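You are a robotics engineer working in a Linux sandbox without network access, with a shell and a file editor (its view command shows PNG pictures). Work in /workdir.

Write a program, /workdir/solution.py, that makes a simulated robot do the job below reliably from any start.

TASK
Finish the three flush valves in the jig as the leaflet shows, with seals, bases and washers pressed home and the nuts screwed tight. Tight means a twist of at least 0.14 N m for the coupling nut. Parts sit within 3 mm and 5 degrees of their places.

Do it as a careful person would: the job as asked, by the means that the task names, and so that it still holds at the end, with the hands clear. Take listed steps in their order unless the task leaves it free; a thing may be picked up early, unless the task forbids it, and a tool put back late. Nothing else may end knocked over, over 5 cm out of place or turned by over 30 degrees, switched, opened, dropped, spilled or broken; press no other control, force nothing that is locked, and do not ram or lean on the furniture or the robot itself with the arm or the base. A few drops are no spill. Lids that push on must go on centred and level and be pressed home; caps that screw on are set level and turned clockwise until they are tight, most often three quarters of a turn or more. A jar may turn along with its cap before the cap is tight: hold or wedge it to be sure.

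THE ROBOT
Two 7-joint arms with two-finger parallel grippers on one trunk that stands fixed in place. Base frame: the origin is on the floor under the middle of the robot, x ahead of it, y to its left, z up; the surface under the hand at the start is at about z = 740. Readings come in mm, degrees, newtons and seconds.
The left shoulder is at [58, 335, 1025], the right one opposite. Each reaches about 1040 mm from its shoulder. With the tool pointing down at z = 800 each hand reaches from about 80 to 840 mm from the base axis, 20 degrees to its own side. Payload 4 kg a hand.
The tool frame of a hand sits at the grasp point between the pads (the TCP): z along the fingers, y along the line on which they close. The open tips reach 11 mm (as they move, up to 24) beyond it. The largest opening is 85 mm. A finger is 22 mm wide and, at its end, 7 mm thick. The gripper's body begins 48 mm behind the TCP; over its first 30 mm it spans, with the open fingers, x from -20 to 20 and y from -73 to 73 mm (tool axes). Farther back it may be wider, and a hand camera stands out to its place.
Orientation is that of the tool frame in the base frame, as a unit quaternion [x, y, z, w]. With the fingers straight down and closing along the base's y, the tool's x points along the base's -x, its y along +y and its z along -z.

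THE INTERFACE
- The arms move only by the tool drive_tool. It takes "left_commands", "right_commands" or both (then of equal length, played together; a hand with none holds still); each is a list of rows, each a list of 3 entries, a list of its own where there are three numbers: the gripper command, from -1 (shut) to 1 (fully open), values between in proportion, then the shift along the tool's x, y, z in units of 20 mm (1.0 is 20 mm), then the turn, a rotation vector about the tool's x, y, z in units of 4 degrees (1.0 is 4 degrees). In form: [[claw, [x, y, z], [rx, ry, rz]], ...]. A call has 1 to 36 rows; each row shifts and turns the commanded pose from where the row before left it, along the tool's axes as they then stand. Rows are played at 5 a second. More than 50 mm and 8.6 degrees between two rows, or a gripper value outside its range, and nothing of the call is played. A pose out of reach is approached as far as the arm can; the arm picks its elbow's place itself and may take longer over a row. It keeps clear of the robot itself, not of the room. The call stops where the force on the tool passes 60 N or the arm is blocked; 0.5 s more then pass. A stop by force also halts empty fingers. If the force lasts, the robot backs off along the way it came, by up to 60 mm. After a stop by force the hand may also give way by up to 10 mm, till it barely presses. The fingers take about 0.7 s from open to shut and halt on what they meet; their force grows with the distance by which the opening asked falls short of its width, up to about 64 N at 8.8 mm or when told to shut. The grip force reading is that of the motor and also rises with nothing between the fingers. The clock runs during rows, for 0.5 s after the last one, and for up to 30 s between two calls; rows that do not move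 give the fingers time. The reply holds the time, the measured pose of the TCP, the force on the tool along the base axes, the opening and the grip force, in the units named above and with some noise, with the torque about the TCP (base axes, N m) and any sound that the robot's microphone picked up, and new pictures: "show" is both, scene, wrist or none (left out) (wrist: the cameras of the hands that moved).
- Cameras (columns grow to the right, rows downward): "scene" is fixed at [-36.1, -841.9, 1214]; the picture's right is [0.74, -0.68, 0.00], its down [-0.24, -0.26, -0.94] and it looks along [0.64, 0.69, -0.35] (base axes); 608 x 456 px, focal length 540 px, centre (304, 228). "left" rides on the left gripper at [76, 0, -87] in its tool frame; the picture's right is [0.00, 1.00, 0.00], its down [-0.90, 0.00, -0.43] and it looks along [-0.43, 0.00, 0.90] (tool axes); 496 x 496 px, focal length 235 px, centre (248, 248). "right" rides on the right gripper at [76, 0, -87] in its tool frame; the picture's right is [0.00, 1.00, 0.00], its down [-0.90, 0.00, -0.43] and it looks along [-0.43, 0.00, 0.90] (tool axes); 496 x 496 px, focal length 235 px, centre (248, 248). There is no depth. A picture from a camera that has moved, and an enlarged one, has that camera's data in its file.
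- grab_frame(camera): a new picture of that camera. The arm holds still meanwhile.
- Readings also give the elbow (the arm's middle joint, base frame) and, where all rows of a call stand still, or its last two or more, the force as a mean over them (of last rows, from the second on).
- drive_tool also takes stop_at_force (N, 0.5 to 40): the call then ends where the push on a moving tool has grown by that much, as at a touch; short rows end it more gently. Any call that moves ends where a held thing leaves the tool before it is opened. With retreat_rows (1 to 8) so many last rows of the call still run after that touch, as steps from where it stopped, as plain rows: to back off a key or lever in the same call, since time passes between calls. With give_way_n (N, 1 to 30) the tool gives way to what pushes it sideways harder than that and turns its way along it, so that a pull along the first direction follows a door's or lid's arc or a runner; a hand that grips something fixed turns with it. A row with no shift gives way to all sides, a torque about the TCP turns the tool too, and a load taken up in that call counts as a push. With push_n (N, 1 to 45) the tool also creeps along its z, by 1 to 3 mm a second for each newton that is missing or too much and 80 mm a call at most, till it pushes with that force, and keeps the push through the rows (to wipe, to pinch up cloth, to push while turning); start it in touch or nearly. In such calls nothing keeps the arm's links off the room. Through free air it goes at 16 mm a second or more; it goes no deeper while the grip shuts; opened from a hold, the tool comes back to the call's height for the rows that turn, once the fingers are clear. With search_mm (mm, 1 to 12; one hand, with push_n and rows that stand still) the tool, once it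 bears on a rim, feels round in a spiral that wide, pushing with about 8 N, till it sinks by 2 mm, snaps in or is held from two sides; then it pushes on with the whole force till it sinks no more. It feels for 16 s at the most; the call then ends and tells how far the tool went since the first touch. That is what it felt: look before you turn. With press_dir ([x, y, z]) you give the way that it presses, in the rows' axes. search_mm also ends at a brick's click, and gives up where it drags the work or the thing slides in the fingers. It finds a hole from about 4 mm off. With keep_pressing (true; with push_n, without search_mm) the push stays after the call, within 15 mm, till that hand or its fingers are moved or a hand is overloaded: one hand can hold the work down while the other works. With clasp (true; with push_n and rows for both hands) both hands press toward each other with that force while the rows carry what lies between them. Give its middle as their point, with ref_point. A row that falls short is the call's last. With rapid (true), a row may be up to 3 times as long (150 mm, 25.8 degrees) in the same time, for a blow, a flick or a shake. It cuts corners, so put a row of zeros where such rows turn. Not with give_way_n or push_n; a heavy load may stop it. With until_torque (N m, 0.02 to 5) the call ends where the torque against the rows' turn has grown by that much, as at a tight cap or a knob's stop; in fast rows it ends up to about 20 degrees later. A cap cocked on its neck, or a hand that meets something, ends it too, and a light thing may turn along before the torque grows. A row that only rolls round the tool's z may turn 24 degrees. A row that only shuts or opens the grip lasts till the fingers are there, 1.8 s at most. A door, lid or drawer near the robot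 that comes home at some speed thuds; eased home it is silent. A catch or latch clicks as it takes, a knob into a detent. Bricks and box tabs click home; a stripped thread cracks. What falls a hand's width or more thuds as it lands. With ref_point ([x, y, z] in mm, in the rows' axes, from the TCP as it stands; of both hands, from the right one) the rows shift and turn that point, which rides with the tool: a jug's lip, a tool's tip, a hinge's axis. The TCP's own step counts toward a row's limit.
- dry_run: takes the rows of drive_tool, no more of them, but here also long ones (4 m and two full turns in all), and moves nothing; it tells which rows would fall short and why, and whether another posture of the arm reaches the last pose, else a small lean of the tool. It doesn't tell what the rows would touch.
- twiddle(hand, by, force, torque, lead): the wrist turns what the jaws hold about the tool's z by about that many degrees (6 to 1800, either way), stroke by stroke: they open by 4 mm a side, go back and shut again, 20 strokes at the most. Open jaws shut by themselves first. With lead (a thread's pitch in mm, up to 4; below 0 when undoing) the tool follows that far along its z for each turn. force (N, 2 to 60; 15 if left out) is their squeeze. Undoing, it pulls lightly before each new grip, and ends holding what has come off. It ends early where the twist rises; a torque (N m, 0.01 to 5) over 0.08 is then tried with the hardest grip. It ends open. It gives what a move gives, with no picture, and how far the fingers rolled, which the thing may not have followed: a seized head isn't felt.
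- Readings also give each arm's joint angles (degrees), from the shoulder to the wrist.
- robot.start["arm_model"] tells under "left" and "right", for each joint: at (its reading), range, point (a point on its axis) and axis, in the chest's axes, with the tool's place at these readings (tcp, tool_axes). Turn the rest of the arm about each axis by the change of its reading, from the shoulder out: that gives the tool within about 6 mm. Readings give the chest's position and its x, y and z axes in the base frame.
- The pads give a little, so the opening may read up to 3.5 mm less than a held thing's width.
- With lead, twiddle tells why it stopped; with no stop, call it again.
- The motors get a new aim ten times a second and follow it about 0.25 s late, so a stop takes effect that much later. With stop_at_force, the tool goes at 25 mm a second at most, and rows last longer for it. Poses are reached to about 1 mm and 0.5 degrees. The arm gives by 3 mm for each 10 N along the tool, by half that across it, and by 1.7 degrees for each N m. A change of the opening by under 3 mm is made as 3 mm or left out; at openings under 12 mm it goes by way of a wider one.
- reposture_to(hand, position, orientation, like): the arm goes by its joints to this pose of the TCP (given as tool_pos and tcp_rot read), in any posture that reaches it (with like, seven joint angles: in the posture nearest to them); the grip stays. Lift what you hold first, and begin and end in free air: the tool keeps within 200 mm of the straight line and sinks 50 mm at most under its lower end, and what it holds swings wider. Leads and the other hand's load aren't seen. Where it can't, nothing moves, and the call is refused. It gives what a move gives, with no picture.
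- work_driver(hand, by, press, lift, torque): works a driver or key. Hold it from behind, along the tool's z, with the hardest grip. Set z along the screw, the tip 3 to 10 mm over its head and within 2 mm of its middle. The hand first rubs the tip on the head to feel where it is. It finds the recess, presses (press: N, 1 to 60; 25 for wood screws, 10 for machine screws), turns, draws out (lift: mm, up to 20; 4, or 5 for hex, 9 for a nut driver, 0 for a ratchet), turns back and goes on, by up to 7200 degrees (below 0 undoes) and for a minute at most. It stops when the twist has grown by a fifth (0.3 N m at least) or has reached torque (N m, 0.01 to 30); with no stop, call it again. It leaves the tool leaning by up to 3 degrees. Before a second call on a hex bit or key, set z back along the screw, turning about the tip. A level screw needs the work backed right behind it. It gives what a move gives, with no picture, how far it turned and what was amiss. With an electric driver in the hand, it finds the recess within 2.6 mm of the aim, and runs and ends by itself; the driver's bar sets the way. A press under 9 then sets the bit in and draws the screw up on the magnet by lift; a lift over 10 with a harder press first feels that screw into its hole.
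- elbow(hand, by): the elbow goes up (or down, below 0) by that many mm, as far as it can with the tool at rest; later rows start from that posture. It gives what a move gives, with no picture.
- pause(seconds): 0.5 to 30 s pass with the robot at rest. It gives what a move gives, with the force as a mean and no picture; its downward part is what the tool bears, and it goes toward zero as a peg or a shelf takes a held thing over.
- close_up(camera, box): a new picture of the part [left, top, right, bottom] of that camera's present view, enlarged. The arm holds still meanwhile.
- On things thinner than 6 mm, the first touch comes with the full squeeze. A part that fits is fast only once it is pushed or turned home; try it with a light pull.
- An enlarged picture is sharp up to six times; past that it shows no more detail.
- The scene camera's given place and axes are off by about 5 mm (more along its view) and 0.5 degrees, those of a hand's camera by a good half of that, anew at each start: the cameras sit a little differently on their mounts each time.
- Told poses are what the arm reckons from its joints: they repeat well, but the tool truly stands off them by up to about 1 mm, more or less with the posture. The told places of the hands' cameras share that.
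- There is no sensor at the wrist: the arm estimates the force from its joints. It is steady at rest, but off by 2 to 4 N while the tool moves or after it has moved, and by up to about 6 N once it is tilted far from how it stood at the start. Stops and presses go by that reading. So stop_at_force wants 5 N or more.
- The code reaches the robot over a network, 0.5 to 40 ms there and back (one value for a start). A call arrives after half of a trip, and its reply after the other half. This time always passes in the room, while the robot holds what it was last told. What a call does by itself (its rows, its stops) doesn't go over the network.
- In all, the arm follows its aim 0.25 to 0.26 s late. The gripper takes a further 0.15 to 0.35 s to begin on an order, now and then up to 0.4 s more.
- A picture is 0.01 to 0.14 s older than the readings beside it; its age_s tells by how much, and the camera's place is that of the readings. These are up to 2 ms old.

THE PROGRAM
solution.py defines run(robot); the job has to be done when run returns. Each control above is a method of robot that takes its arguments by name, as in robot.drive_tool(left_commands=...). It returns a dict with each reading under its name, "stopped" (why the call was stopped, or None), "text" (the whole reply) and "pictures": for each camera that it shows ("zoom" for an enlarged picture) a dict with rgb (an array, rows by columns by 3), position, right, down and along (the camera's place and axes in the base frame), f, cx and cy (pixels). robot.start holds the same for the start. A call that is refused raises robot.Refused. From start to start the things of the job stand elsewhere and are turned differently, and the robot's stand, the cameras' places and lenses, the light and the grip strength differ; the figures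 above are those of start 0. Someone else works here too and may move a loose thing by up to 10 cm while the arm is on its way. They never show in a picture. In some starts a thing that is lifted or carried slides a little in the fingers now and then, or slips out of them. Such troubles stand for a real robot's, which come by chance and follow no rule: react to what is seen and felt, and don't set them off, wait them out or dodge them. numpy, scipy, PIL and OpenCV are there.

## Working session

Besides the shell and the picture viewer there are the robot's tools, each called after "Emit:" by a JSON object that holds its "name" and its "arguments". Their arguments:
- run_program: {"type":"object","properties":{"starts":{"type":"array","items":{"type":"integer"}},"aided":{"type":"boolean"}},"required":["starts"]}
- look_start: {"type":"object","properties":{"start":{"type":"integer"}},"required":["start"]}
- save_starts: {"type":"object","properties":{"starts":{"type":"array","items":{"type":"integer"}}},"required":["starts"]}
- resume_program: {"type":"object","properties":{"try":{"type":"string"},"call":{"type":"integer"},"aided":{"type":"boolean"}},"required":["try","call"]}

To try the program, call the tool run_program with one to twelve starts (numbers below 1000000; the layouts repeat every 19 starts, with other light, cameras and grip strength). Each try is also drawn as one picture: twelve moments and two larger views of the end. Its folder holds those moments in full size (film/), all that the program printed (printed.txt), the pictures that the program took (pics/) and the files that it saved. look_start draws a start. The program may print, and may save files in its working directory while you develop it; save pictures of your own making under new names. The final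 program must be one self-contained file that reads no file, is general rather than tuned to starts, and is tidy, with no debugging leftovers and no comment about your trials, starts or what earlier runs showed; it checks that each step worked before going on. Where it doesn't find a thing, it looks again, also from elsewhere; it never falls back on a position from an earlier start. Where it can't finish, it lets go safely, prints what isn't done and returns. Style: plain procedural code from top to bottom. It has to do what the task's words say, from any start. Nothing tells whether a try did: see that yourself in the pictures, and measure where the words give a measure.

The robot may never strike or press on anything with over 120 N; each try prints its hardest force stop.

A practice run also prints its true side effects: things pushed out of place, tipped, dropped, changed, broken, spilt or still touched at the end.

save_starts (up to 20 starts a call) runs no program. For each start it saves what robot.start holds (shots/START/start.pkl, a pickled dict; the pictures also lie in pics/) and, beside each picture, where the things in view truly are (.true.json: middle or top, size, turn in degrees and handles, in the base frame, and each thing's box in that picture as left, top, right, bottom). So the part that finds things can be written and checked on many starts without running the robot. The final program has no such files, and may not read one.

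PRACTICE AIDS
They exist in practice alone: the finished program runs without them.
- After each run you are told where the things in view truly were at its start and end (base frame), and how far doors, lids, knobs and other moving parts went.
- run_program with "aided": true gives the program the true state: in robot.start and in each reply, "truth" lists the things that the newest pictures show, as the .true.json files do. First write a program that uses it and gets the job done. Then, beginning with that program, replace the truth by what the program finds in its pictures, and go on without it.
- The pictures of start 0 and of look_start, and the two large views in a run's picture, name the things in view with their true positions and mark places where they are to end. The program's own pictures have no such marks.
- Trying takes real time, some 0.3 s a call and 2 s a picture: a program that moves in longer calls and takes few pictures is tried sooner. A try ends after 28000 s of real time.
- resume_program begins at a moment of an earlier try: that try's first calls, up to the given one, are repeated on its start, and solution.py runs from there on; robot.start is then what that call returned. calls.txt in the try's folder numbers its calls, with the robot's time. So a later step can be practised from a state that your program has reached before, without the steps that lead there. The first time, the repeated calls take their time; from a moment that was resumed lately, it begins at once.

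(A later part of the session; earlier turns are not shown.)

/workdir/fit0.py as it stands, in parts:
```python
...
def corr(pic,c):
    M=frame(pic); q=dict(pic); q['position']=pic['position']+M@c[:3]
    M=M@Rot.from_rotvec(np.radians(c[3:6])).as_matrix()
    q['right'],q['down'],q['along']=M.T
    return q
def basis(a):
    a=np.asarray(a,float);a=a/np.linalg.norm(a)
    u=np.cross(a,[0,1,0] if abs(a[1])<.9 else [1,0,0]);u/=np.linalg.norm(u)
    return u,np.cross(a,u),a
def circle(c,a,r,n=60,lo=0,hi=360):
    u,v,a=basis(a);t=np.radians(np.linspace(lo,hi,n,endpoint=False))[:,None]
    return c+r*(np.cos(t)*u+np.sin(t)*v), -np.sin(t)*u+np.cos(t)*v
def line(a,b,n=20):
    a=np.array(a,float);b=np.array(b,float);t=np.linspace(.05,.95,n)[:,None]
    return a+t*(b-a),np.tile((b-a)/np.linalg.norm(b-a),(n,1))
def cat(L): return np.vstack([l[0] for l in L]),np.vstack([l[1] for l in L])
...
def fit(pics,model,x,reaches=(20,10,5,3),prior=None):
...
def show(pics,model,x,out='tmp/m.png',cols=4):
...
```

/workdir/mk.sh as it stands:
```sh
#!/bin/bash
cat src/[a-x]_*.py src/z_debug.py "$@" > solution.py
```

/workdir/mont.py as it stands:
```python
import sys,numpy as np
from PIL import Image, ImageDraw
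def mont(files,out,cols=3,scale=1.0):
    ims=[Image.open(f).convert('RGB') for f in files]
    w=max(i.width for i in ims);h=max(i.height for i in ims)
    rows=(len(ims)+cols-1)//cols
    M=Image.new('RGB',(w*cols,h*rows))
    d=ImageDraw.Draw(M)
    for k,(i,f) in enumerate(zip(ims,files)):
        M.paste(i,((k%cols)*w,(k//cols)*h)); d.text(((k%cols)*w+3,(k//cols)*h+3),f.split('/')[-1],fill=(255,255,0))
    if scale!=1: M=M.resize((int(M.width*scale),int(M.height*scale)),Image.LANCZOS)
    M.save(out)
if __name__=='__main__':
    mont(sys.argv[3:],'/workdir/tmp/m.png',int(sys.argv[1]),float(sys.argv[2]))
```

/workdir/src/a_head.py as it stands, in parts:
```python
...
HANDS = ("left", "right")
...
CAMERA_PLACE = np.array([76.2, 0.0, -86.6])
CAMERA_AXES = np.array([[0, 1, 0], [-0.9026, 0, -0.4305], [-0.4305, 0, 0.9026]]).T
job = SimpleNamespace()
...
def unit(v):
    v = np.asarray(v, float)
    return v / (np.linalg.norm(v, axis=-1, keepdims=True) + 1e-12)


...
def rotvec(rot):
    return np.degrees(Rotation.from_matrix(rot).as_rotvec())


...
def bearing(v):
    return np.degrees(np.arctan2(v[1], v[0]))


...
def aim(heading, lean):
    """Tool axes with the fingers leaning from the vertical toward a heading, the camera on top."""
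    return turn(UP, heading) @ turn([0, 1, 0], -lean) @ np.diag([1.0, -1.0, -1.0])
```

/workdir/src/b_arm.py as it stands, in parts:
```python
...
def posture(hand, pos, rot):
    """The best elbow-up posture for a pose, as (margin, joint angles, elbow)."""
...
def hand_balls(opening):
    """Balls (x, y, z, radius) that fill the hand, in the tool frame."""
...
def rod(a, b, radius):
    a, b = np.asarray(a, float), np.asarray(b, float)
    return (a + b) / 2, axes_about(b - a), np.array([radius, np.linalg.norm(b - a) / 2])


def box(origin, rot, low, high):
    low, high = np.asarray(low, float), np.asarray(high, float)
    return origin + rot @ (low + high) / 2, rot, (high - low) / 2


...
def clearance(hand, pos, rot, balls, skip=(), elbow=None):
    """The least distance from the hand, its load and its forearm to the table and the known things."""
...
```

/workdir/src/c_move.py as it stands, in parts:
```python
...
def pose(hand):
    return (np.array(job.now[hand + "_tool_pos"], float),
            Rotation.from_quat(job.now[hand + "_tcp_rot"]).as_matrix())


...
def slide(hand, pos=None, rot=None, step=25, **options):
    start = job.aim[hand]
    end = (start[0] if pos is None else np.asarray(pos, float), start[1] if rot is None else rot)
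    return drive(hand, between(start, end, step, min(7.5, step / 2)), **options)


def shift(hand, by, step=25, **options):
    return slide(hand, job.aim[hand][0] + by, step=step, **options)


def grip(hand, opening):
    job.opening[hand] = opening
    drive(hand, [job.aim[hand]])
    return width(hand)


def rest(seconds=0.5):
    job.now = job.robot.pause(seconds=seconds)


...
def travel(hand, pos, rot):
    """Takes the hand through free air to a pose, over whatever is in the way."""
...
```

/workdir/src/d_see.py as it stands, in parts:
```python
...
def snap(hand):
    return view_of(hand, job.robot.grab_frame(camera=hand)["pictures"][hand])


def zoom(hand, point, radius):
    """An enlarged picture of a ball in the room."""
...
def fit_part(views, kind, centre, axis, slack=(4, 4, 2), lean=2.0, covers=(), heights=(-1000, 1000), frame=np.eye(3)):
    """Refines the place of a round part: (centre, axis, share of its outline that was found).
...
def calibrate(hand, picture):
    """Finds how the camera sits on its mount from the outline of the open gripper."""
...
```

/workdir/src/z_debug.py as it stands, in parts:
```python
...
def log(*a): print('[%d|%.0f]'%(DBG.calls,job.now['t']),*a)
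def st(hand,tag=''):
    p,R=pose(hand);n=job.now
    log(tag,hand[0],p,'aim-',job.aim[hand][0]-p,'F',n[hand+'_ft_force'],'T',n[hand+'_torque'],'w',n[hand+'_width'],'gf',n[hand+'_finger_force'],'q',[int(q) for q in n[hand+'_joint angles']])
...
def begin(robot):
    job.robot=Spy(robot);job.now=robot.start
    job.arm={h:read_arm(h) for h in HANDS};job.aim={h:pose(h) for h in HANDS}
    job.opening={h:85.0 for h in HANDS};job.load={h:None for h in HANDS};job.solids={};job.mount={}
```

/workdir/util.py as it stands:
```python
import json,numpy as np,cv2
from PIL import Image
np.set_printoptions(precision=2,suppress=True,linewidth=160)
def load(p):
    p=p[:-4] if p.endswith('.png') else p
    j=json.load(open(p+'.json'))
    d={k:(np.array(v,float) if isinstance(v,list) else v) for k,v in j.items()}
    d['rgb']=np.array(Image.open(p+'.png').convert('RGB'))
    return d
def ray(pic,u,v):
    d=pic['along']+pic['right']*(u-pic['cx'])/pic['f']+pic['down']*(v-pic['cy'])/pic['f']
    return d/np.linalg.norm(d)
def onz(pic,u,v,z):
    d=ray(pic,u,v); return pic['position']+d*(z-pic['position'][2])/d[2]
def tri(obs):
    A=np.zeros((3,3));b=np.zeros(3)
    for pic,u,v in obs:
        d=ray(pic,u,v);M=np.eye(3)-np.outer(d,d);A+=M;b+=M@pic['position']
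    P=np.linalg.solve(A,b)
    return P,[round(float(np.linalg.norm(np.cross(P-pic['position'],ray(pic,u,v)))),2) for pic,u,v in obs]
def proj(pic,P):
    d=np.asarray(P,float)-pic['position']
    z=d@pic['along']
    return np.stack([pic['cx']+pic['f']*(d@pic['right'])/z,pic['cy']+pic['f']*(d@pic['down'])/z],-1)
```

View /workdir/tmp/m.png

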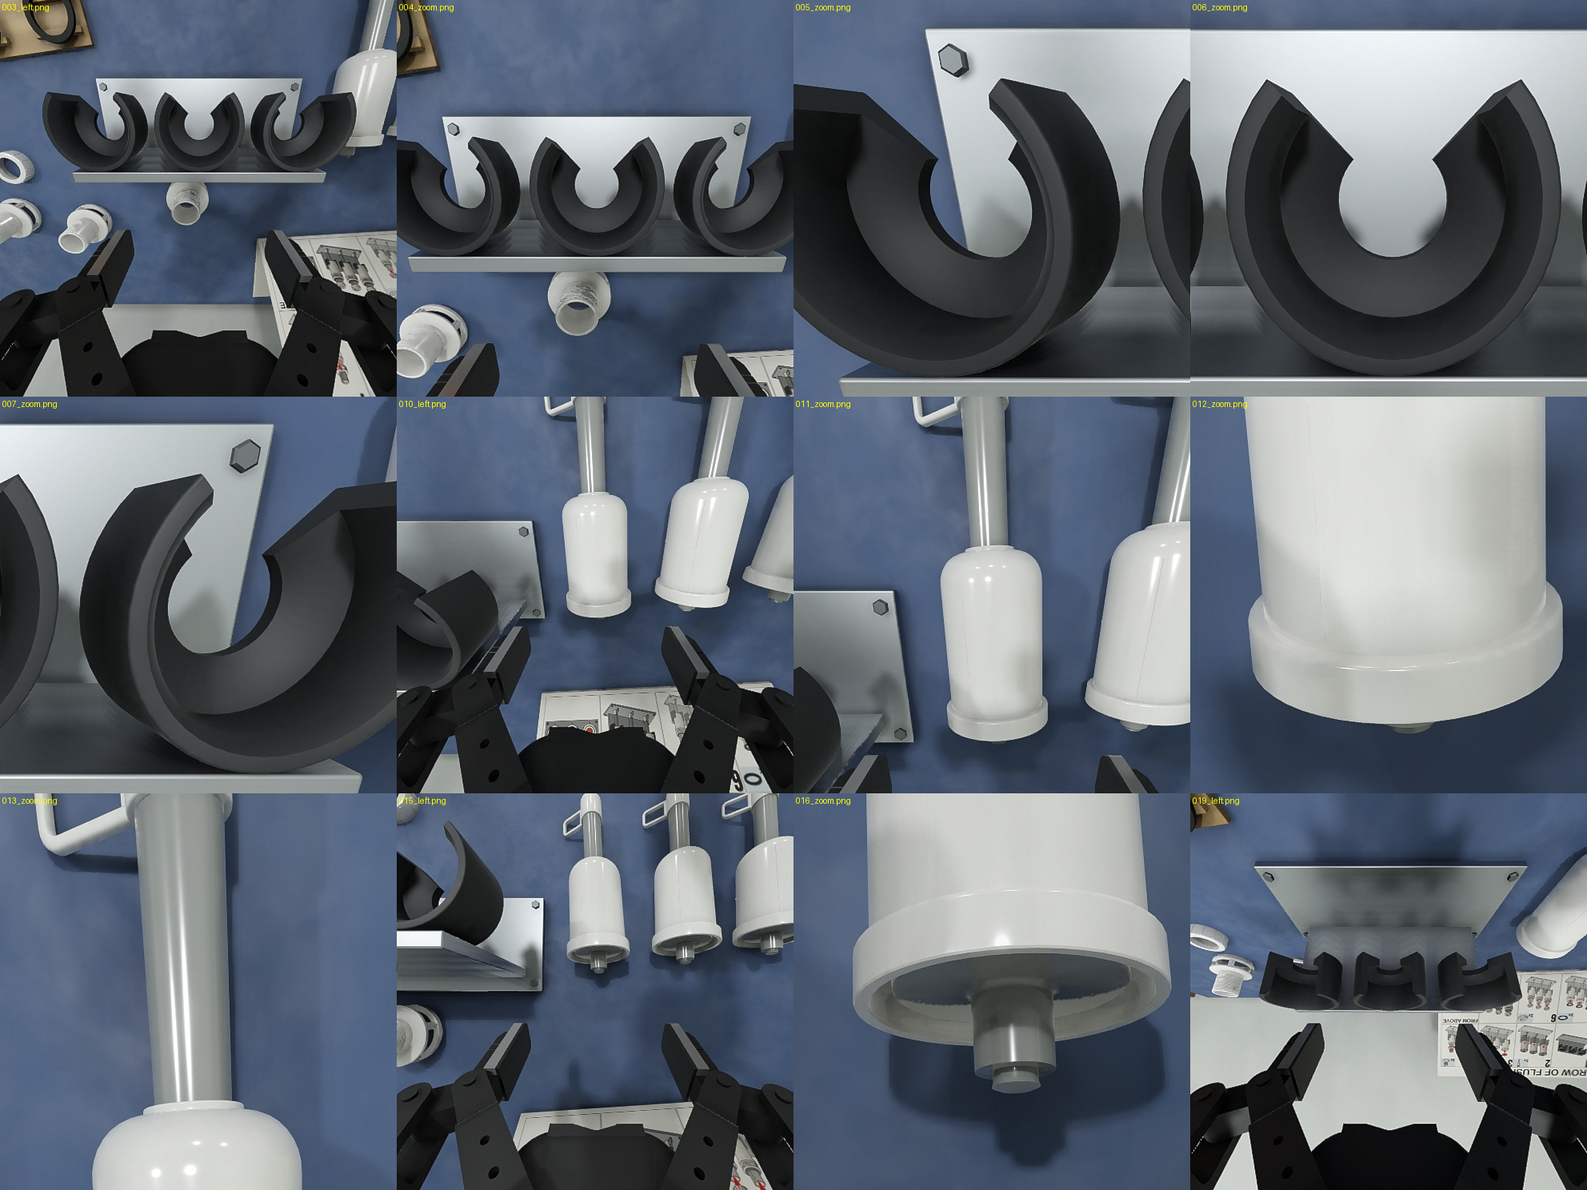

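```bash
cd /workdir; cat > xc.py <<'E'

def jig_solids(o):
    I=np.eye(3)
    return [box(o,I,(-60,-158,0),(75,158,14)),box(o,I,(44,-135,0),(56,135,154))]+[rod(o+[0,105*k,103],o+[0,105*k,154],43.4) for k in (-1,0,1)]
def valve_solids(c,a):
    return [rod(c-59*a,c+46*a,34),rod(c+46*a,c+59*a,39),rod(c+59*a,c+80*a,10),rod(c-159*a,c-59*a,15)]
def shot(hand,point=None,radius=None):
    return snap(hand) if point is None else zoom(hand,np.asarray(point,float),radius)
JIG=np.array([500.,31.5,740.])
E
cat > x1.py <<'E'
def run(robot):
    begin(robot)
    for h in HANDS: log(h,calibrate(h,robot.start['pictures'][h]),job.mount[h][0],rotvec(job.mount[h][1]))
    job.solids['jig']=jig_solids(JIG)
    c=np.array([473,263,775.5]);a=unit([1,.052,.061])
    for i in range(3): job.solids['v%d'%i]=valve_solids(c+[-12*i,111*i,0],a)
    travel('right',np.array([400,-230,1000.]),aim(50,75));st('right')
    R=aim(3,-11.5)
    g=c+33*a
    travel('left',g-R[:,2]*90,R);rest();st('left')
    v=snap('left')
    c,a,s=fit_part([v],'valve',c,a,slack=(5,5,1),lean=2)
    v=zoom('left',c,75)
    c,a,s=fit_part([v],'valve',c,a,slack=(2,2,1),lean=2)
    R=aim(bearing(a),-11.5);g=c+33*a
    slide('left',g-R[:,2]*50,R);slide('left',g,step=10,stop_at_force=10);st('left')
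    snap('left')
    grip('left',55);st('left');snap('left')
    p,R=pose('left');cl,al=R.T@(c-p),R.T@a;log('in hand',cl,al)
    shift('left',[0,0,20],step=8);st('left');shift('left',[0,0,150]);rest();st('left');snap('left')
    p,R=pose('left')
    fit_part([zoom('left',p+R@cl,75)],'valve',p+R@cl,R@al,slack=(3,3,3),lean=3)
    cup=JIG+[0,-105,0]
    slide('left',[p[0],p[1],1140]);st('left')
    R2=aim(-90,75)
    travel('left',np.r_[cup[:2],1150],R2);rest(1);st('left')
    p,R=pose('left')
    fit_part([zoom('left',p+R@cl,75)],'valve',p+R@cl,R@al,slack=(3,3,3),lean=3)
    snap('left');v=snap('right')
    fit_part([zoom('right',p+R@(cl-60*al),150)],'valve',p+R@cl,R@al,slack=(3,3,3),lean=3,heights=(-130,40))
    zoom('right',p+R@(cl-170*al),70)
E
./mk.sh xc.py x1.py
```

```text
(no output)
```

Emit:
{"name": "run_program", "arguments": {"starts": [1]}}

```text
start 1: the program crashed; ended at 6 s after 2 calls; force stops 0; side effects: none; picture: runs/009_start1/film.png
truly, at the start (base frame, mm): unsealed flush valve middle [449.0, 485.0, 776.0], turned -91.0 degrees; unsealed flush valve middle [461.0, 374.0, 776.0], turned -88.0 degrees; unsealed flush valve middle [473.0, 263.0, 776.0], turned -85.0 degrees; orange seal middle [279.0, -176.0, 761.0], turned -83.0 degrees; valve base middle [634.0, 9.0, 782.0], turned -26.0 degrees; rubber washer middle [369.0, -166.0, 759.0], turned -83.0 degrees; coupling nut middle [289.0, -40.0, 750.0], turned 162.0 degrees; orange seal middle [292.0, -284.0, 761.0], turned -83.0 degrees; valve base middle [682.0, -338.0, 782.0], turned 102.0 degrees; rubber washer middle [381.0, -273.0, 759.0], turned -83.0 degrees; coupling nut middle [579.0, -310.0, 750.0], turned -123.0 degrees; orange seal middle [304.0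, -391.0, 761.0], turned -83.0 degrees; valve base middle [694.0, -191.0, 782.0], turned 158.0 degrees; rubber washer middle [394.0, -381.0, 759.0], turned -83.0 degrees; coupling nut middle [498.0, -433.0, 750.0], turned -76.0 degrees; unsealed valve stem middle [461.0, 262.0, 775.0], slid to -0.0 (shut 0.0, open -32.0)
truly, at the end (base frame, mm): unsealed flush valve middle [449.0, 485.0, 776.0], turned -91.0 degrees; unsealed flush valve middle [461.0, 374.0, 776.0], turned -88.0 degrees; unsealed flush valve middle [473.0, 263.0, 776.0], turned -85.0 degrees; orange seal middle [279.0, -176.0, 761.0], turned -83.0 degrees; valve base middle [634.0, 9.0, 782.0], turned -26.0 degrees; rubber washer middle [369.0, -166.0, 759.0], turned -83.0 degrees; coupling nut middle [289.0, -40.0, 750.0], turned 162.0 degrees; orange seal middle [292.0, -284.0, 761.0], turned -83.0 degrees; valve base middle [682.0, -338.0, 782.0], turned 102.0 degrees; rubber washer middle [381.0, -273.0, 759.0], turned -83.0 degrees; coupling nut middle [579.0, -310.0, 750.0], turned -123.0 degrees; orange seal middle [304.0, -391.0, 761.0], turned -83.0 degrees; valve base middle [694.0, -191.0, 782.0], turned 158.0 degrees; rubber washer middle [394.0, -381.0, 759.0], turned -83.0 degrees; coupling nut middle [498.0, -433.0, 750.0], turned -76.0 degrees; seal board middle [336.0, -278.0, 752.0], turned -83.0 degrees
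truly, parts that move: unsealed valve stem slides from 0 (shut) to -32 (open) mm: -0 at the start, -0 to -0 on the way, -0 at the end
[0|0] left True [-0.2 -0.4  1.2] [ 0.  -0.2 -0.1]
[0|0] right True [-1.5 -1.5  3.1] [ 0.1  0.1 -0. ]
   [1] drive_tool >> right hand out of reach, approached as far as the arm can: row 20 (row 20: joint 4 at its end (1 is at the shoulder); short by 5.0 mm and 6.0 degrees)
Traceback (most recent call last):
  File "solution.py", line 625, in run
    travel('right',np.array([400,-230,1000.]),aim(50,75));st('right')
    ~~~~~~^^^^^^^^^^^^^^^^^^^^^^^^^^^^^^^^^^^^^^^^^^^^^^^
  File "solution.py", line 334, in travel
    reposture(hand, *end)
    ~~~~~~~~~^^^^^^^^^^^^
  File "solution.py", line 345, in reposture
    job.now = job.robot.reposture_to(hand=hand, position=pos.tolist(), like=like.tolist(),
              ~~~~~~~~~~~~~~~~~~~~~~^^^^^^^^^^^^^^^^^^^^^^^^^^^^^^^^^^^^^^^^^^^^^^^^^^^^^^
  File "solution.py", line 601, in g
    DBG.calls+=1;r=f(**k)
                   ~^^^^^
Refused: it found no way there; nothing moved
```

```bash
cd /workdir; cat >> xc.py <<'E'
def watch(hand,target,distances,headings,leans):
    best=None
    for d in distances:
        for h in headings:
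            for l in leans:
                R=aim(h,l);p=np.asarray(target,float)-R@(CAMERA_PLACE+d*CAMERA_AXES[:,2])
                m,q,e=posture(hand,p,R);c=clearance(hand,p,R,hand_balls(85),elbow=e)
                s=min(m,15)+min(c,30)-0.02*(d-distances[0])-0.1*abs(h-headings[0])-0.1*abs(l-leans[0])
                if best is None or s>best[0]: best=(s,p,R,d,h,l,m,c)
    log('watch',best[1],best[3:])
    travel(hand,best[1],best[2]);rest()
E
sed -i "s/    travel('right',np.array(\[400,-230,1000.\]),aim(50,75));st('right')/    watch('right',JIG+[0,-105,200],[280,320],[80,60,100],[90,80,70,60])/" x1.py; ./mk.sh xc.py x1.py
```

```text
(no output)
```

Emit:
{"name": "run_program", "arguments": {"starts": [1]}}

```text
start 1: the program ran to its end; ended at 30 s after 24 calls; force stops 0; side effects: vj valve3 is still touched; picture: runs/010_start1/film.png
truly, at the start (base frame, mm): unsealed flush valve middle [449.0, 485.0, 776.0], turned -91.0 degrees; unsealed flush valve middle [461.0, 374.0, 776.0], turned -88.0 degrees; unsealed flush valve middle [473.0, 263.0, 776.0], turned -85.0 degrees; orange seal middle [279.0, -176.0, 761.0], turned -83.0 degrees; valve base middle [634.0, 9.0, 782.0], turned -26.0 degrees; rubber washer middle [369.0, -166.0, 759.0], turned -83.0 degrees; coupling nut middle [289.0, -40.0, 750.0], turned 162.0 degrees; orange seal middle [292.0, -284.0, 761.0], turned -83.0 degrees; valve base middle [682.0, -338.0, 782.0], turned 102.0 degrees; rubber washer middle [381.0, -273.0, 759.0], turned -83.0 degrees; coupling nut middle [579.0, -310.0, 750.0], turned -123.0 degrees; orange seal middle [304.0, -391.0, 761.0], turned -83.0 degrees; valve base middle [694.0, -191.0, 782.0], turned 158.0 degrees; rubber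 washer middle [394.0, -381.0, 759.0], turned -83.0 degrees; coupling nut middle [498.0, -433.0, 750.0], turned -76.0 degrees; unsealed valve stem middle [461.0, 262.0, 775.0], slid to -0.0 (shut 0.0, open -32.0)
truly, at the end (base frame, mm): unsealed flush valve middle [449.0, 485.0, 776.0], turned -91.0 degrees; unsealed flush valve middle [461.0, 375.0, 776.0], turned -88.0 degrees; unsealed flush valve middle [500.0, -77.0, 1121.0], turned -148.0 degrees; orange seal middle [279.0, -176.0, 761.0], turned -83.0 degrees; valve base middle [634.0, 9.0, 782.0], turned -26.0 degrees; rubber washer middle [369.0, -166.0, 759.0], turned -83.0 degrees; coupling nut middle [289.0, -40.0, 750.0], turned 162.0 degrees; orange seal middle [292.0, -284.0, 761.0], turned -83.0 degrees; valve base middle [682.0, -338.0, 782.0], turned 102.0 degrees; rubber washer middle [381.0, -273.0, 759.0], turned -83.0 degrees; coupling nut middle [579.0, -310.0, 750.0], turned -123.0 degrees; orange seal middle [304.0, -391.0, 761.0], turned -83.0 degrees; valve base middle [694.0, -191.0, 782.0], turned 158.0 degrees; rubber washer middle [394.0, -381.0, 759.0], turned -83.0 degrees; coupling nut middle [498.0, -433.0, 750.0], turned -76.0 degrees; unsealed valve stem middle [499.0, -81.0, 1076.0], slid to -32.0 (shut 0.0, open -32.0)
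truly, parts that move: unsealed valve stem slides from 0 (shut) to -32 (open) mm: -0 at the start, -32 to -0 on the way, -32 at the end
[0|0] left True [-0.2 -0.4  1.2] [ 0.  -0.2 -0.1]
[0|0] right True [-1.5 -1.5  3.1] [ 0.1  0.1 -0. ]
[0|0] watch [ 471.2 -237.1  984.3] (280, 80, 90, np.float64(32.68549549119014), np.float64(143.73985060381162))
[4|13]  l [524.1 265.9 865.6] aim- [-0.3 -0.3  0.1] F [-1.5, -0.9, 0.0] T [-0.11, -0.12, 0.0] w 85.1 gf 0.2 q [10, 40, 6, 84, -6, 67, -5]
   [5] grab_frame >> taken
[5|13] fit valve [472.9 264.  775.8] moved [-0.1  1.   0.3] axis [57.1  3.   3.7] share 0.86 o1
[6|13] fit valve [472.4 264.  775.1] moved [-0.6 -0.  -0.7] axis [57.1  2.9  3.5] share 0.73 o2
[8|16]  l [504.9 266.1 777.1] aim- [ 0.4 -0.4 -0.1] F [-0.5, -1.9, 1.8] T [0.11, -0.05, -0.03] w 85.1 gf 0.0 q [9, 46, 5, 92, -7, 53, -4]
   [9] grab_frame >> taken
[10|18]  l [505.5 266.3 777.9] aim- [-0.2 -0.6 -0.9] F [0.6, -1.4, 1.8] T [0.06, 0.06, -0.07] w 68.5 gf 48.6 q [9, 46, 5, 92, -7, 53, -4]
   [11] grab_frame >> taken
[11|18] in hand [-32.    0.5   9.4] [ 1.   0.  -0.3]
[12|19]  l [505.2 266.  797.2] aim- [ 0.1 -0.3 -0.2] F [-0.6, -3.0, -2.0] T [0.33, -0.01, -0.06] w 68.5 gf 49.1 q [10, 44, 5, 92, -6, 55, -4]
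[14|22]  l [505.7 265.5 946.7] aim- [-0.4  0.2  0.3] F [-1.0, -3.1, -3.0] T [0.3, -0.02, -0.08] w 68.5 gf 49.1 q [10, 32, 6, 82, -5, 77, -6]
   [15] grab_frame >> taken
[16|22] fit valve [474.8 264.7 944.3] moved [2.2 1.4 0.4] axis [57.1  3.1  3.4] share 0.49 o3
[17|24]  l [ 505.2  265.7 1139.7] aim- [ 0.5 -0.2  0.3] F [-1.6, 0.0, -0.6] T [-0.16, -0.07, 0.09] w 68.5 gf 48.8 q [9, 28, 6, 52, -4, 110, -8]
[19|30]  l [ 499.6  -73.1 1149.2] aim- [ 0.4 -0.4  0.8] F [-1.2, -0.3, 1.1] T [-0.23, 0.03, 0.07] w 68.0 gf 48.5 q [-11, 32, -38, 95, -71, 53, 116]
[20|30] fit valve [ 501.6  -76.  1118.2] moved [ 2.5 -1.9  2.4] axis [ 0.4  0.6 57.3] share 0.27 o4
   [21] grab_frame >> taken
   [22] grab_frame >> taken
[23|30] fit valve [ 499.8  -76.7 1121.2] moved [ 0.7 -2.7  5.4] axis [-0.4  0.1 57.3] share 0.82 o5
```

```bash
cd /workdir; ls runs/010_start1 runs/010_start1/pics; python mont.py 4 0.8 runs/010_start1/o*.jpg runs/010_start1/pics/0{09,11,15,21,22,24}*.png
```

```text
runs/010_start1:
calls.txt
film
film.png
o001_c5_valve.jpg
o002_c6_valve.jpg
o003_c16_valve.jpg
o004_c20_valve.jpg
o005_c23_valve.jpg
pics
printed.txt
solution.py

runs/010_start1/pics:
000_left.json
000_left.png
000_right.json
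000_right.png
000_scene.json
000_scene.png
007_left.json
007_left.png
008_zoom.json
008_zoom.png
011_left.json
011_left.png
014_left.json
014_left.png
018_left.json
018_left.png
019_zoom.json
019_zoom.png
025_zoom.json
025_zoom.png
026_left.json
026_left.png
027_right.json
027_right.png
028_zoom.json
028_zoom.png
029_zoom.json
029_zoom.pngTraceback (most recent call last):
  File "/workdir/mont.py", line 14, in <module>
    mont(sys.argv[3:],'/workdir/tmp/m.png',int(sys.argv[1]),float(sys.argv[2]))
    ~~~~^^^^^^^^^^^^^^^^^^^^^^^^^^^^^^^^^^^^^^^^^^^^^^^^^^^^^^^^^^^^^^^^^^^^^^^
  File "/workdir/mont.py", line 4, in mont
    ims=[Image.open(f).convert('RGB') for f in files]
         ~~~~~~~~~~^^^
    fp = builtins.open(filename, "rb")
FileNotFoundError: [Errno 2] No such file or directory: 'runs/010_start1/pics/009*.png'
```

View /workdir/tmp/m.png

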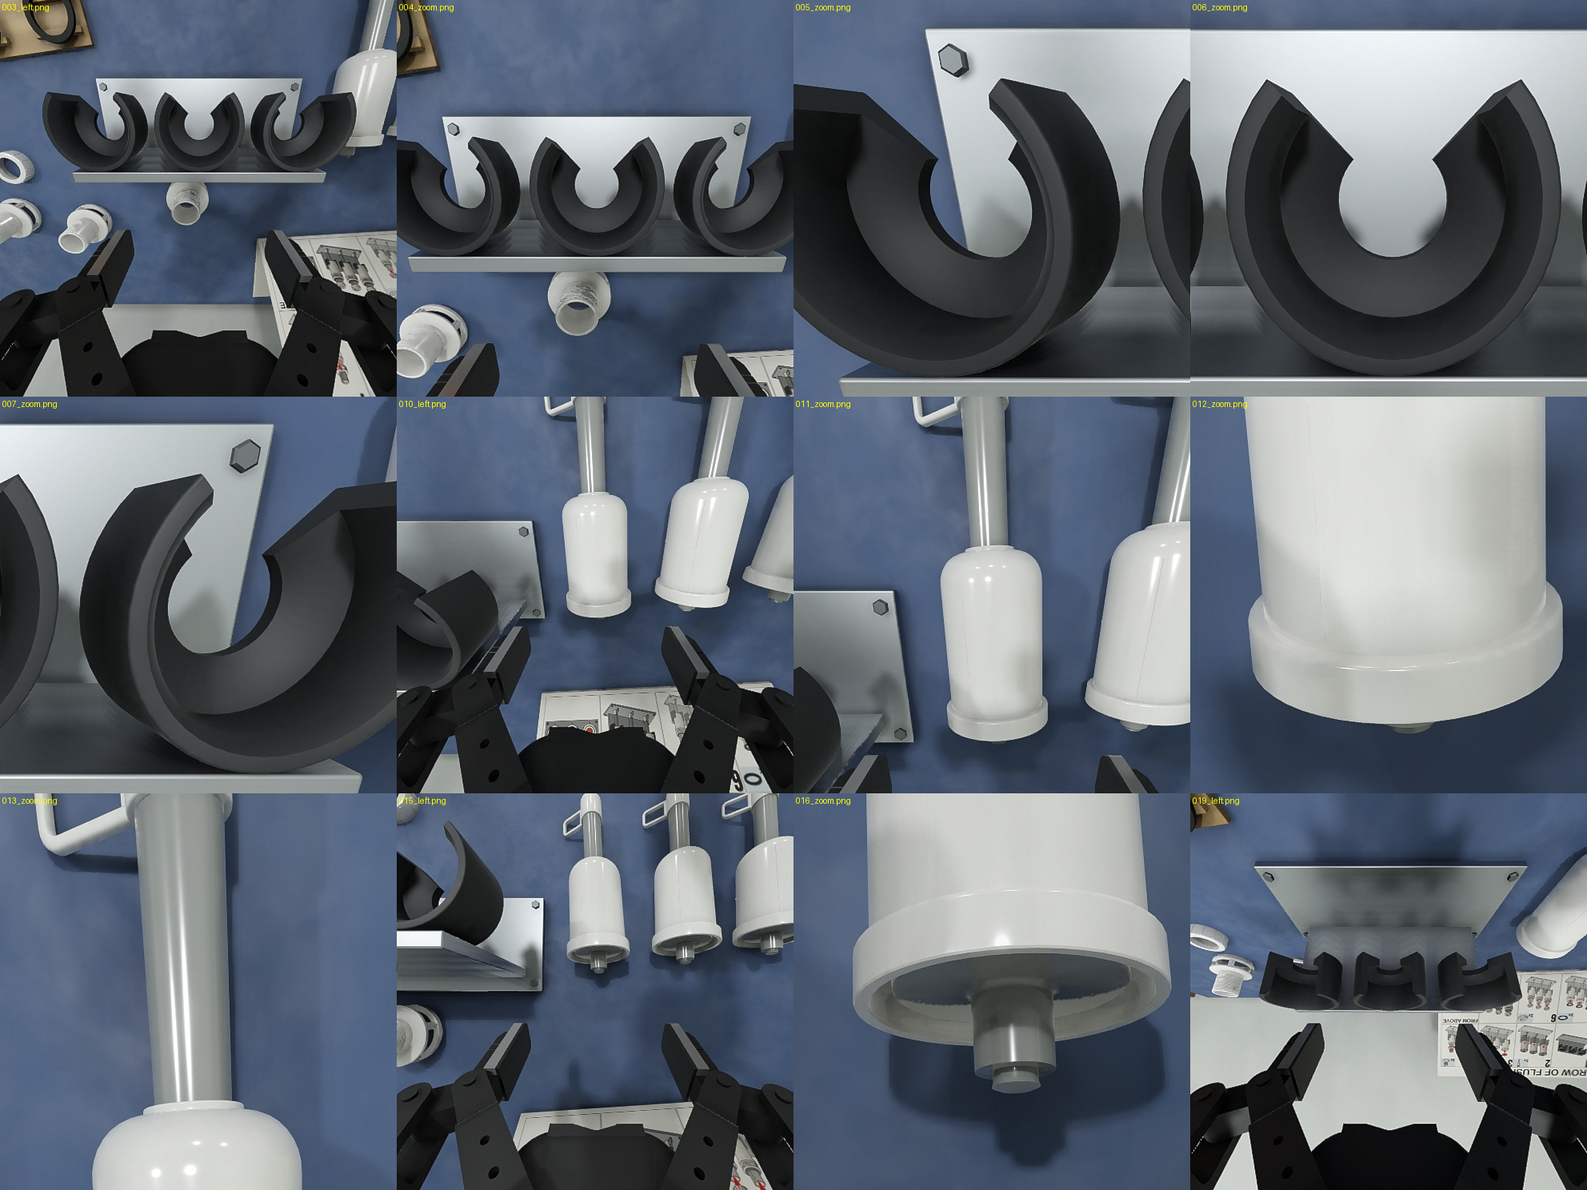

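```bash
cd /workdir; python mont.py 4 0.7 runs/010_start1/o*.jpg runs/010_start1/pics/0{11,14,18,26,27,29}*.png
```

```text
(no output)
```

View /workdir/tmp/m.png

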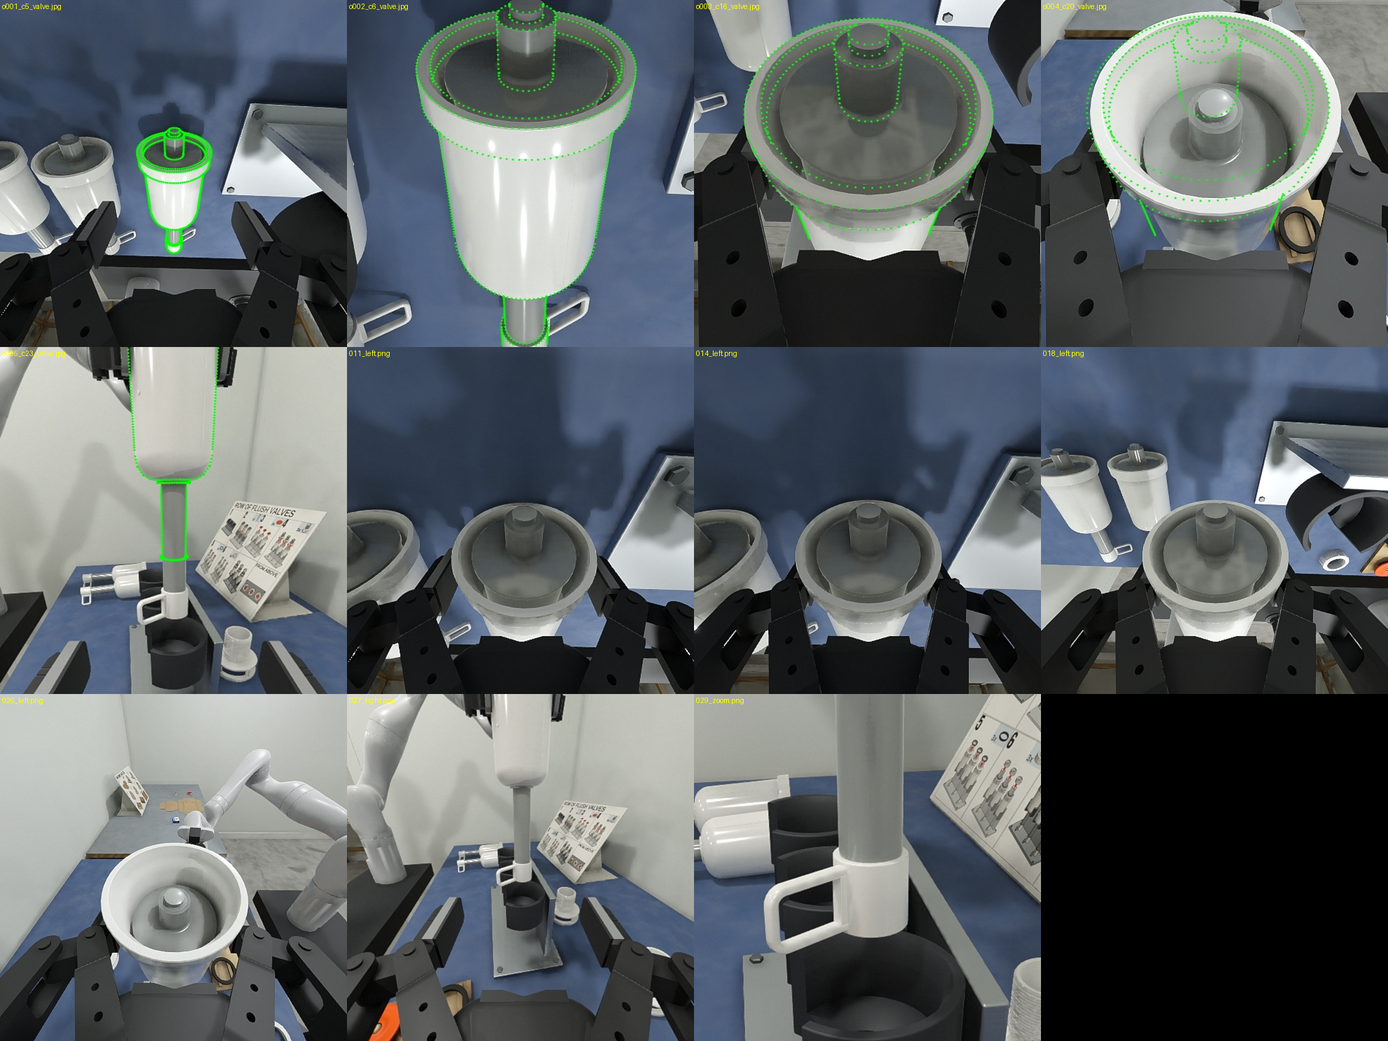

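```bash
cd /workdir; python mont.py 2 1.4 runs/010_start1/pics/0{19,25}*.png; cat runs/010_start1/calls.txt | tail -8; cat fit0.py
```

```text
17 23.9 s drive_tool
18 28.0 s drive_tool
19 29.5 s pause
20 29.5 s close_up
21 29.7 s grab_frame
22 29.7 s grab_frame
23 29.7 s close_up
24 29.9 s close_up
from util import *
from scipy.spatial.transform import Rotation as Rot
from scipy.optimize import least_squares
from scipy.ndimage import map_coordinates
def frame(pic): return np.c_[pic['right'],pic['down'],pic['along']]
def corr(pic,c):
    M=frame(pic); q=dict(pic); q['position']=pic['position']+M@c[:3]
    M=M@Rot.from_rotvec(np.radians(c[3:6])).as_matrix()
    q['right'],q['down'],q['along']=M.T
    return q
def basis(a):
    a=np.asarray(a,float);a=a/np.linalg.norm(a)
    u=np.cross(a,[0,1,0] if abs(a[1])<.9 else [1,0,0]);u/=np.linalg.norm(u)
    return u,np.cross(a,u),a
def circle(c,a,r,n=60,lo=0,hi=360):
    u,v,a=basis(a);t=np.radians(np.linspace(lo,hi,n,endpoint=False))[:,None]
    return c+r*(np.cos(t)*u+np.sin(t)*v), -np.sin(t)*u+np.cos(t)*v
def line(a,b,n=20):
    a=np.array(a,float);b=np.array(b,float);t=np.linspace(.05,.95,n)[:,None]
    return a+t*(b-a),np.tile((b-a)/np.linalg.norm(b-a),(n,1))
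def cat(L): return np.vstack([l[0] for l in L]),np.vstack([l[1] for l in L])
def find(pic,P,T,reach):
    if 'img' not in pic: pic['img']=cv2.GaussianBlur(np.sqrt(pic['rgb'].astype(np.float32))*16,(0,0),.8)
    p=proj(pic,P);t=proj(pic,P+T*.1)-p;t/=np.linalg.norm(t,axis=1)[:,None]+1e-9;n=np.c_[t[:,1],-t[:,0]]
    s=np.arange(-reach-1,reach+1.01,.5)
    q=p[:,None]+n[:,None]*s[None,:,None]-.5
    v=sum(cv2.remap(pic['img'],(q[...,0]+k*t[:,:1]).astype(np.float32),(q[...,1]+k*t[:,1:]).astype(np.float32),cv2.INTER_LINEAR,borderMode=cv2.BORDER_REPLICATE) for k in (-1.5,0,1.5))/3
    g=np.linalg.norm(v[:,2:]-v[:,:-2],axis=2);s=s[1:-1]
    k=np.argmax((g*np.exp(-.5*(s/reach)**2))[:,1:-1],1)+1;i=np.arange(len(k))
    a,b,c=g[i,k-1],g[i,k],g[i,k+1]
    off=s[k]+.5*np.clip(.5*(a-c)/np.minimum(a-2*b+c,-1e-6),-1,1)
    H,W=pic['rgb'].shape[:2]
    ok=(p[:,0]>3)&(p[:,0]<W-3)&(p[:,1]>3)&(p[:,1]<H-3)&(b>3)
    return p+n*off[:,None],n,ok*np.minimum(b/12,1)
def fit(pics,model,x,reaches=(20,10,5,3),prior=None):
    x=np.array(x,float);x0=x.copy()
    for reach in reaches:
        M=[find(*model(x,k,p),reach) for k,p in enumerate(pics)]
        def res(x):
            out=[]
            for k,(p,(q,n,w)) in enumerate(zip(pics,M)):
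                c,P,T=model(x,k,p); out.append(((proj(c,P)-q)*n).sum(1)*w)
            if prior is not None: out.append((x-x0)/prior)
            return np.concatenate(out)
        s=least_squares(res,x,loss='cauchy',f_scale=max(reach/5,.5));x=s.x
    return x,s.fun
def show(pics,model,x,out='tmp/m.png',cols=4):
    ims=[]
    for k,p in enumerate(pics):
        c,P,T=model(x,k,p);im=p['rgb'].copy()
        for u,v in proj(c,P):
            if abs(u)<2000 and abs(v)<2000: cv2.circle(im,(int(u),int(v)),1,(0,255,0),-1)
        ims.append(im)
    while len(ims)%cols: ims.append(ims[0]*0)
    Image.fromarray(np.vstack([np.hstack(ims[j:j+cols]) for j in range(0,len(ims),cols)])).save(out)
def inside(prof,r,h):
    prof=np.asarray(prof,float);lo=prof[:,1].min()-1
    m=np.zeros((int((np.ptp(prof[:,1])+3)*4),int(prof[:,0].max()*4+8)),np.uint8)
    cv2.fillPoly(m,[np.round((prof-[0,lo])*4).astype(np.int32)],1)
    return m[np.clip(((h-lo)*4+.5).astype(int),0,m.shape[0]-1),np.clip((r*4+.5).astype(int),0,m.shape[1]-1)]>0
def samples(prof,e,step=3,crease=True):
    prof=np.asarray(prof,float);d=np.roll(prof,-1,0)-prof;n=np.c_[d[:,1],-d[:,0]];n/=np.linalg.norm(n,axis=1)[:,None]
    rho=np.hypot(*e[:2]);pe=np.arctan2(e[1],e[0]);out=[]
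    for i,(r,h) in enumerate(prof):
        if r>0:
            ph=np.linspace(0,2*np.pi,max(12,int(6.3*r/step)),endpoint=False)
            f=[nn[0]*(rho*np.cos(ph-pe)-r)+nn[1]*(e[2]-h)>0 for nn in (n[i-1],n[i])]
            ok=(f[0]!=f[1])|(f[0]&f[1]&(n[i-1]@n[i]<.3)&crease)
            out+=[(i,0,p,0) for p in ph[ok]]
        if abs(n[i,0])>.05 and r+d[i,0]+r>0:
            c=(r-n[i,1]*(e[2]-h)/n[i,0])/rho
            if abs(c)<1:
                k=max(1,int(np.linalg.norm(d[i])/step))
                out+=[(i,(j+.5)/k,pe+s*np.arccos(c),1) for j in range(k) for s in (1,-1)]
    S=np.array(out);P,T=place(prof,S)
    v=e-P;v/=np.linalg.norm(v,axis=1)[:,None]
    Q=P[:,None]+v[:,None]*np.arange(2,150,1.)[None,:,None]
    pr=prof.copy()
    r=np.hypot(Q[...,0],Q[...,1]);h=Q[...,2]
    hid=(inside(prof,r+.5,h)&inside(prof,np.abs(r-.5),h)&inside(prof,r,h+.5)&inside(prof,r,h-.5)).any(1)
    return S[~hid]
def place(prof,S):
    prof=np.asarray(prof,float);d=np.roll(prof,-1,0)-prof;i=S[:,0].astype(int)
    rh=prof[i]+d[i]*S[:,1:2];c,s=np.cos(S[:,2]),np.sin(S[:,2])
    P=np.c_[rh[:,0]*c,rh[:,0]*s,rh[:,1]]
    T=np.where(S[:,3:]>0,np.c_[d[i,0]*c,d[i,0]*s,d[i,1]],np.c_[-s,c,0*c])
    return P,T/np.linalg.norm(T,axis=1)[:,None]
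def fitbody(pics,body,x,prior,reaches=(16,10,6,4,3,3),cols=3):
    for reach in reaches:
        prof,c,a=body(x);B=np.array(basis(a))
        SS=[samples(prof,B@(p['position']-c),2) for p in pics]
        def model(x,k,p):
            prof,c,a=body(x);B=np.array(basis(a));P,T=place(prof,SS[k]);return p,c+P@B,T@B
        x,r=fit(pics,model,x,(reach,),prior=np.array(prior,float))
    show(pics,model,x,cols=cols);print('res',np.median(np.abs(r)))
    return x
```

View /workdir/tmp/m.png

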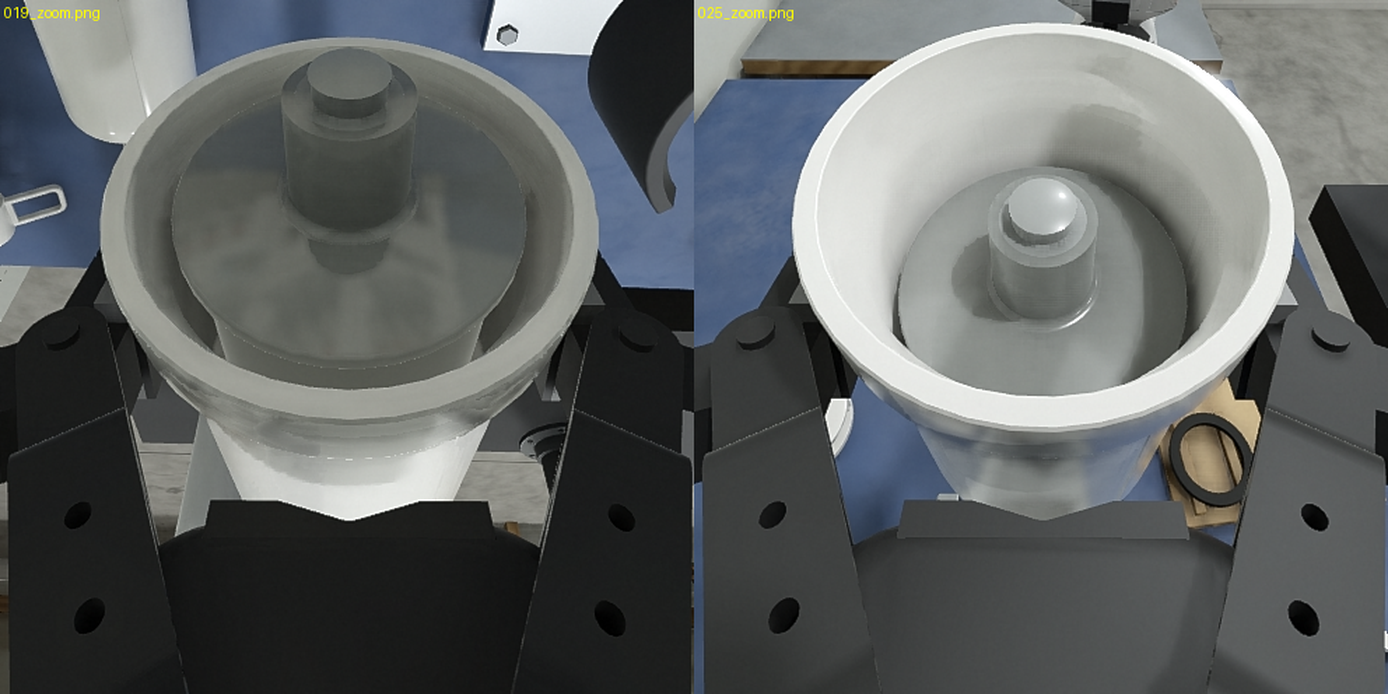

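```bash
cd /workdir; cat > c7.py <<'E'
from fit0 import *
m=np.array([-.2,-.4,1.2,0,-.2,-.1])
pics=[corr(load('runs/010_start1/pics/'+n),m) for n in ('019_zoom','025_zoom','008_zoom')]
def model(x,k,p):
    c=x[6*k:6*k+3];a=np.array(x[6*k+3:6*k+6])/57.3;a/=np.linalg.norm(a)
    ri,rd,hd,rp,hp,rk,hk=x[18:25];s=-32*(k==1)
    u,v,_=basis(a);e=p['position']-c;t=np.degrees(np.arctan2(e@v,e@u))
    L=[circle(c+59*a,a,38.8,80,t+30,t+330),circle(c+59*a,a,ri,80),circle(c+(hd+s)*a,a,rd,40,t+70,t+130),circle(c+(hd+s)*a,a,rd,40,t-130,t-70),circle(c+(hp+s)*a,a,rp,30,t-120,t+120),circle(c+(hk+s)*a,a,rk,30)]
    for sg in (1,-1):
        q=t+sg*np.degrees(np.arccos(34.1/np.hypot(e@u,e@v)));d=np.cos(np.radians(q))*u+np.sin(np.radians(q))*v
        L.append(line(c+34.1*d-(30 if k==2 else 5)*a,c+34.1*d+(30 if k==2 else 8)*a))
    return (p,)+cat(L)
x0=[474.8,264.7,944.3,57.1,3.1,3.4, 500,-76.7,1121,0,0,57.3, 472.4,264,775.1,57.1,2.9,3.5, 34.5,29,59,10,76,5.7,80]
x,r=fit(pics,model,x0,(14,10,8,6,4,3,2),prior=np.ones(25)*3);print(x[:18].reshape(3,6),x[18:])
show(pics,model,x,cols=3)
E
python c7.py
```

```text
[[ 474.71  264.68  944.27   57.06    3.07    4.15]
 [ 499.69  -75.86 1120.19   -0.66   -0.02   57.29]
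 [ 472.75  264.03  775.93   57.11    2.93    3.39]] [35.34 29.65 53.64  9.91 75.68  5.92 79.4 ]
```

View /workdir/tmp/m.png

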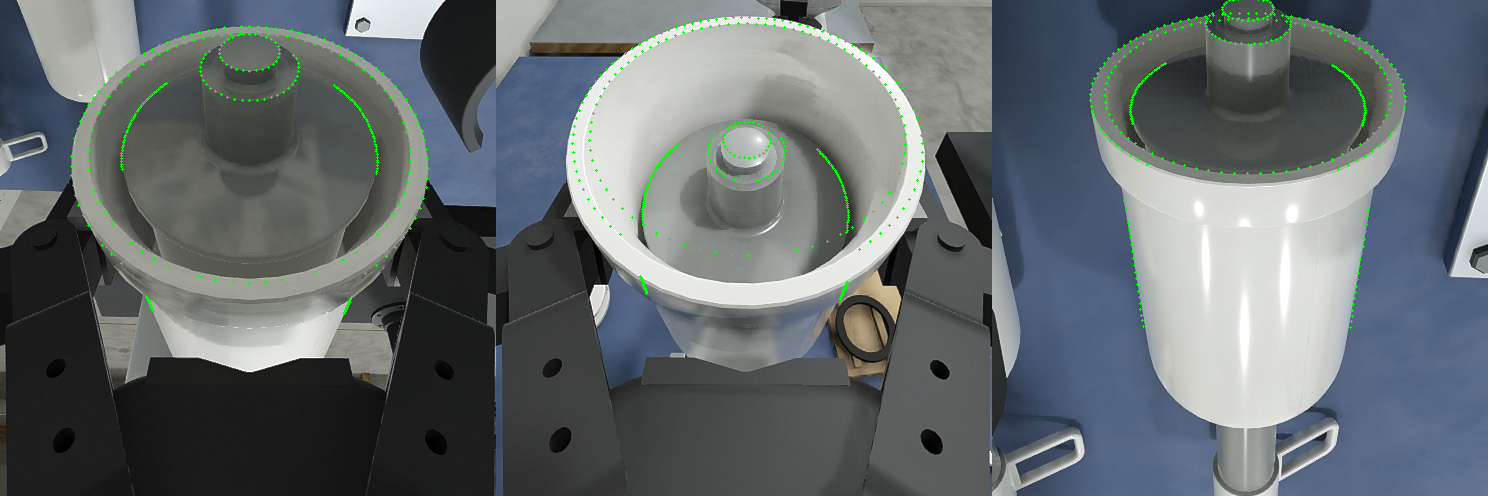

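```bash
cd /workdir; sed -i 's/500,-76.7,1121,0,0,57.3, 472.4/500,-76.7,1121,0,5.5,57., 472.4/; s/34.5,29,59,10,76,5.7,80/35,29.6,54,10,76,5.9,79.6/; s/80,t+30,t+330/80/' c7.py; python c7.py
```

```text
[[ 474.65  264.67  944.4    57.11    3.08    3.3 ]
 [ 499.54  -76.52 1120.2     0.03    3.78   57.05]
 [ 472.63  264.03  775.68   57.11    2.92    3.32]] [35.46 29.67 53.56 10.   75.72  6.05 79.62]
```

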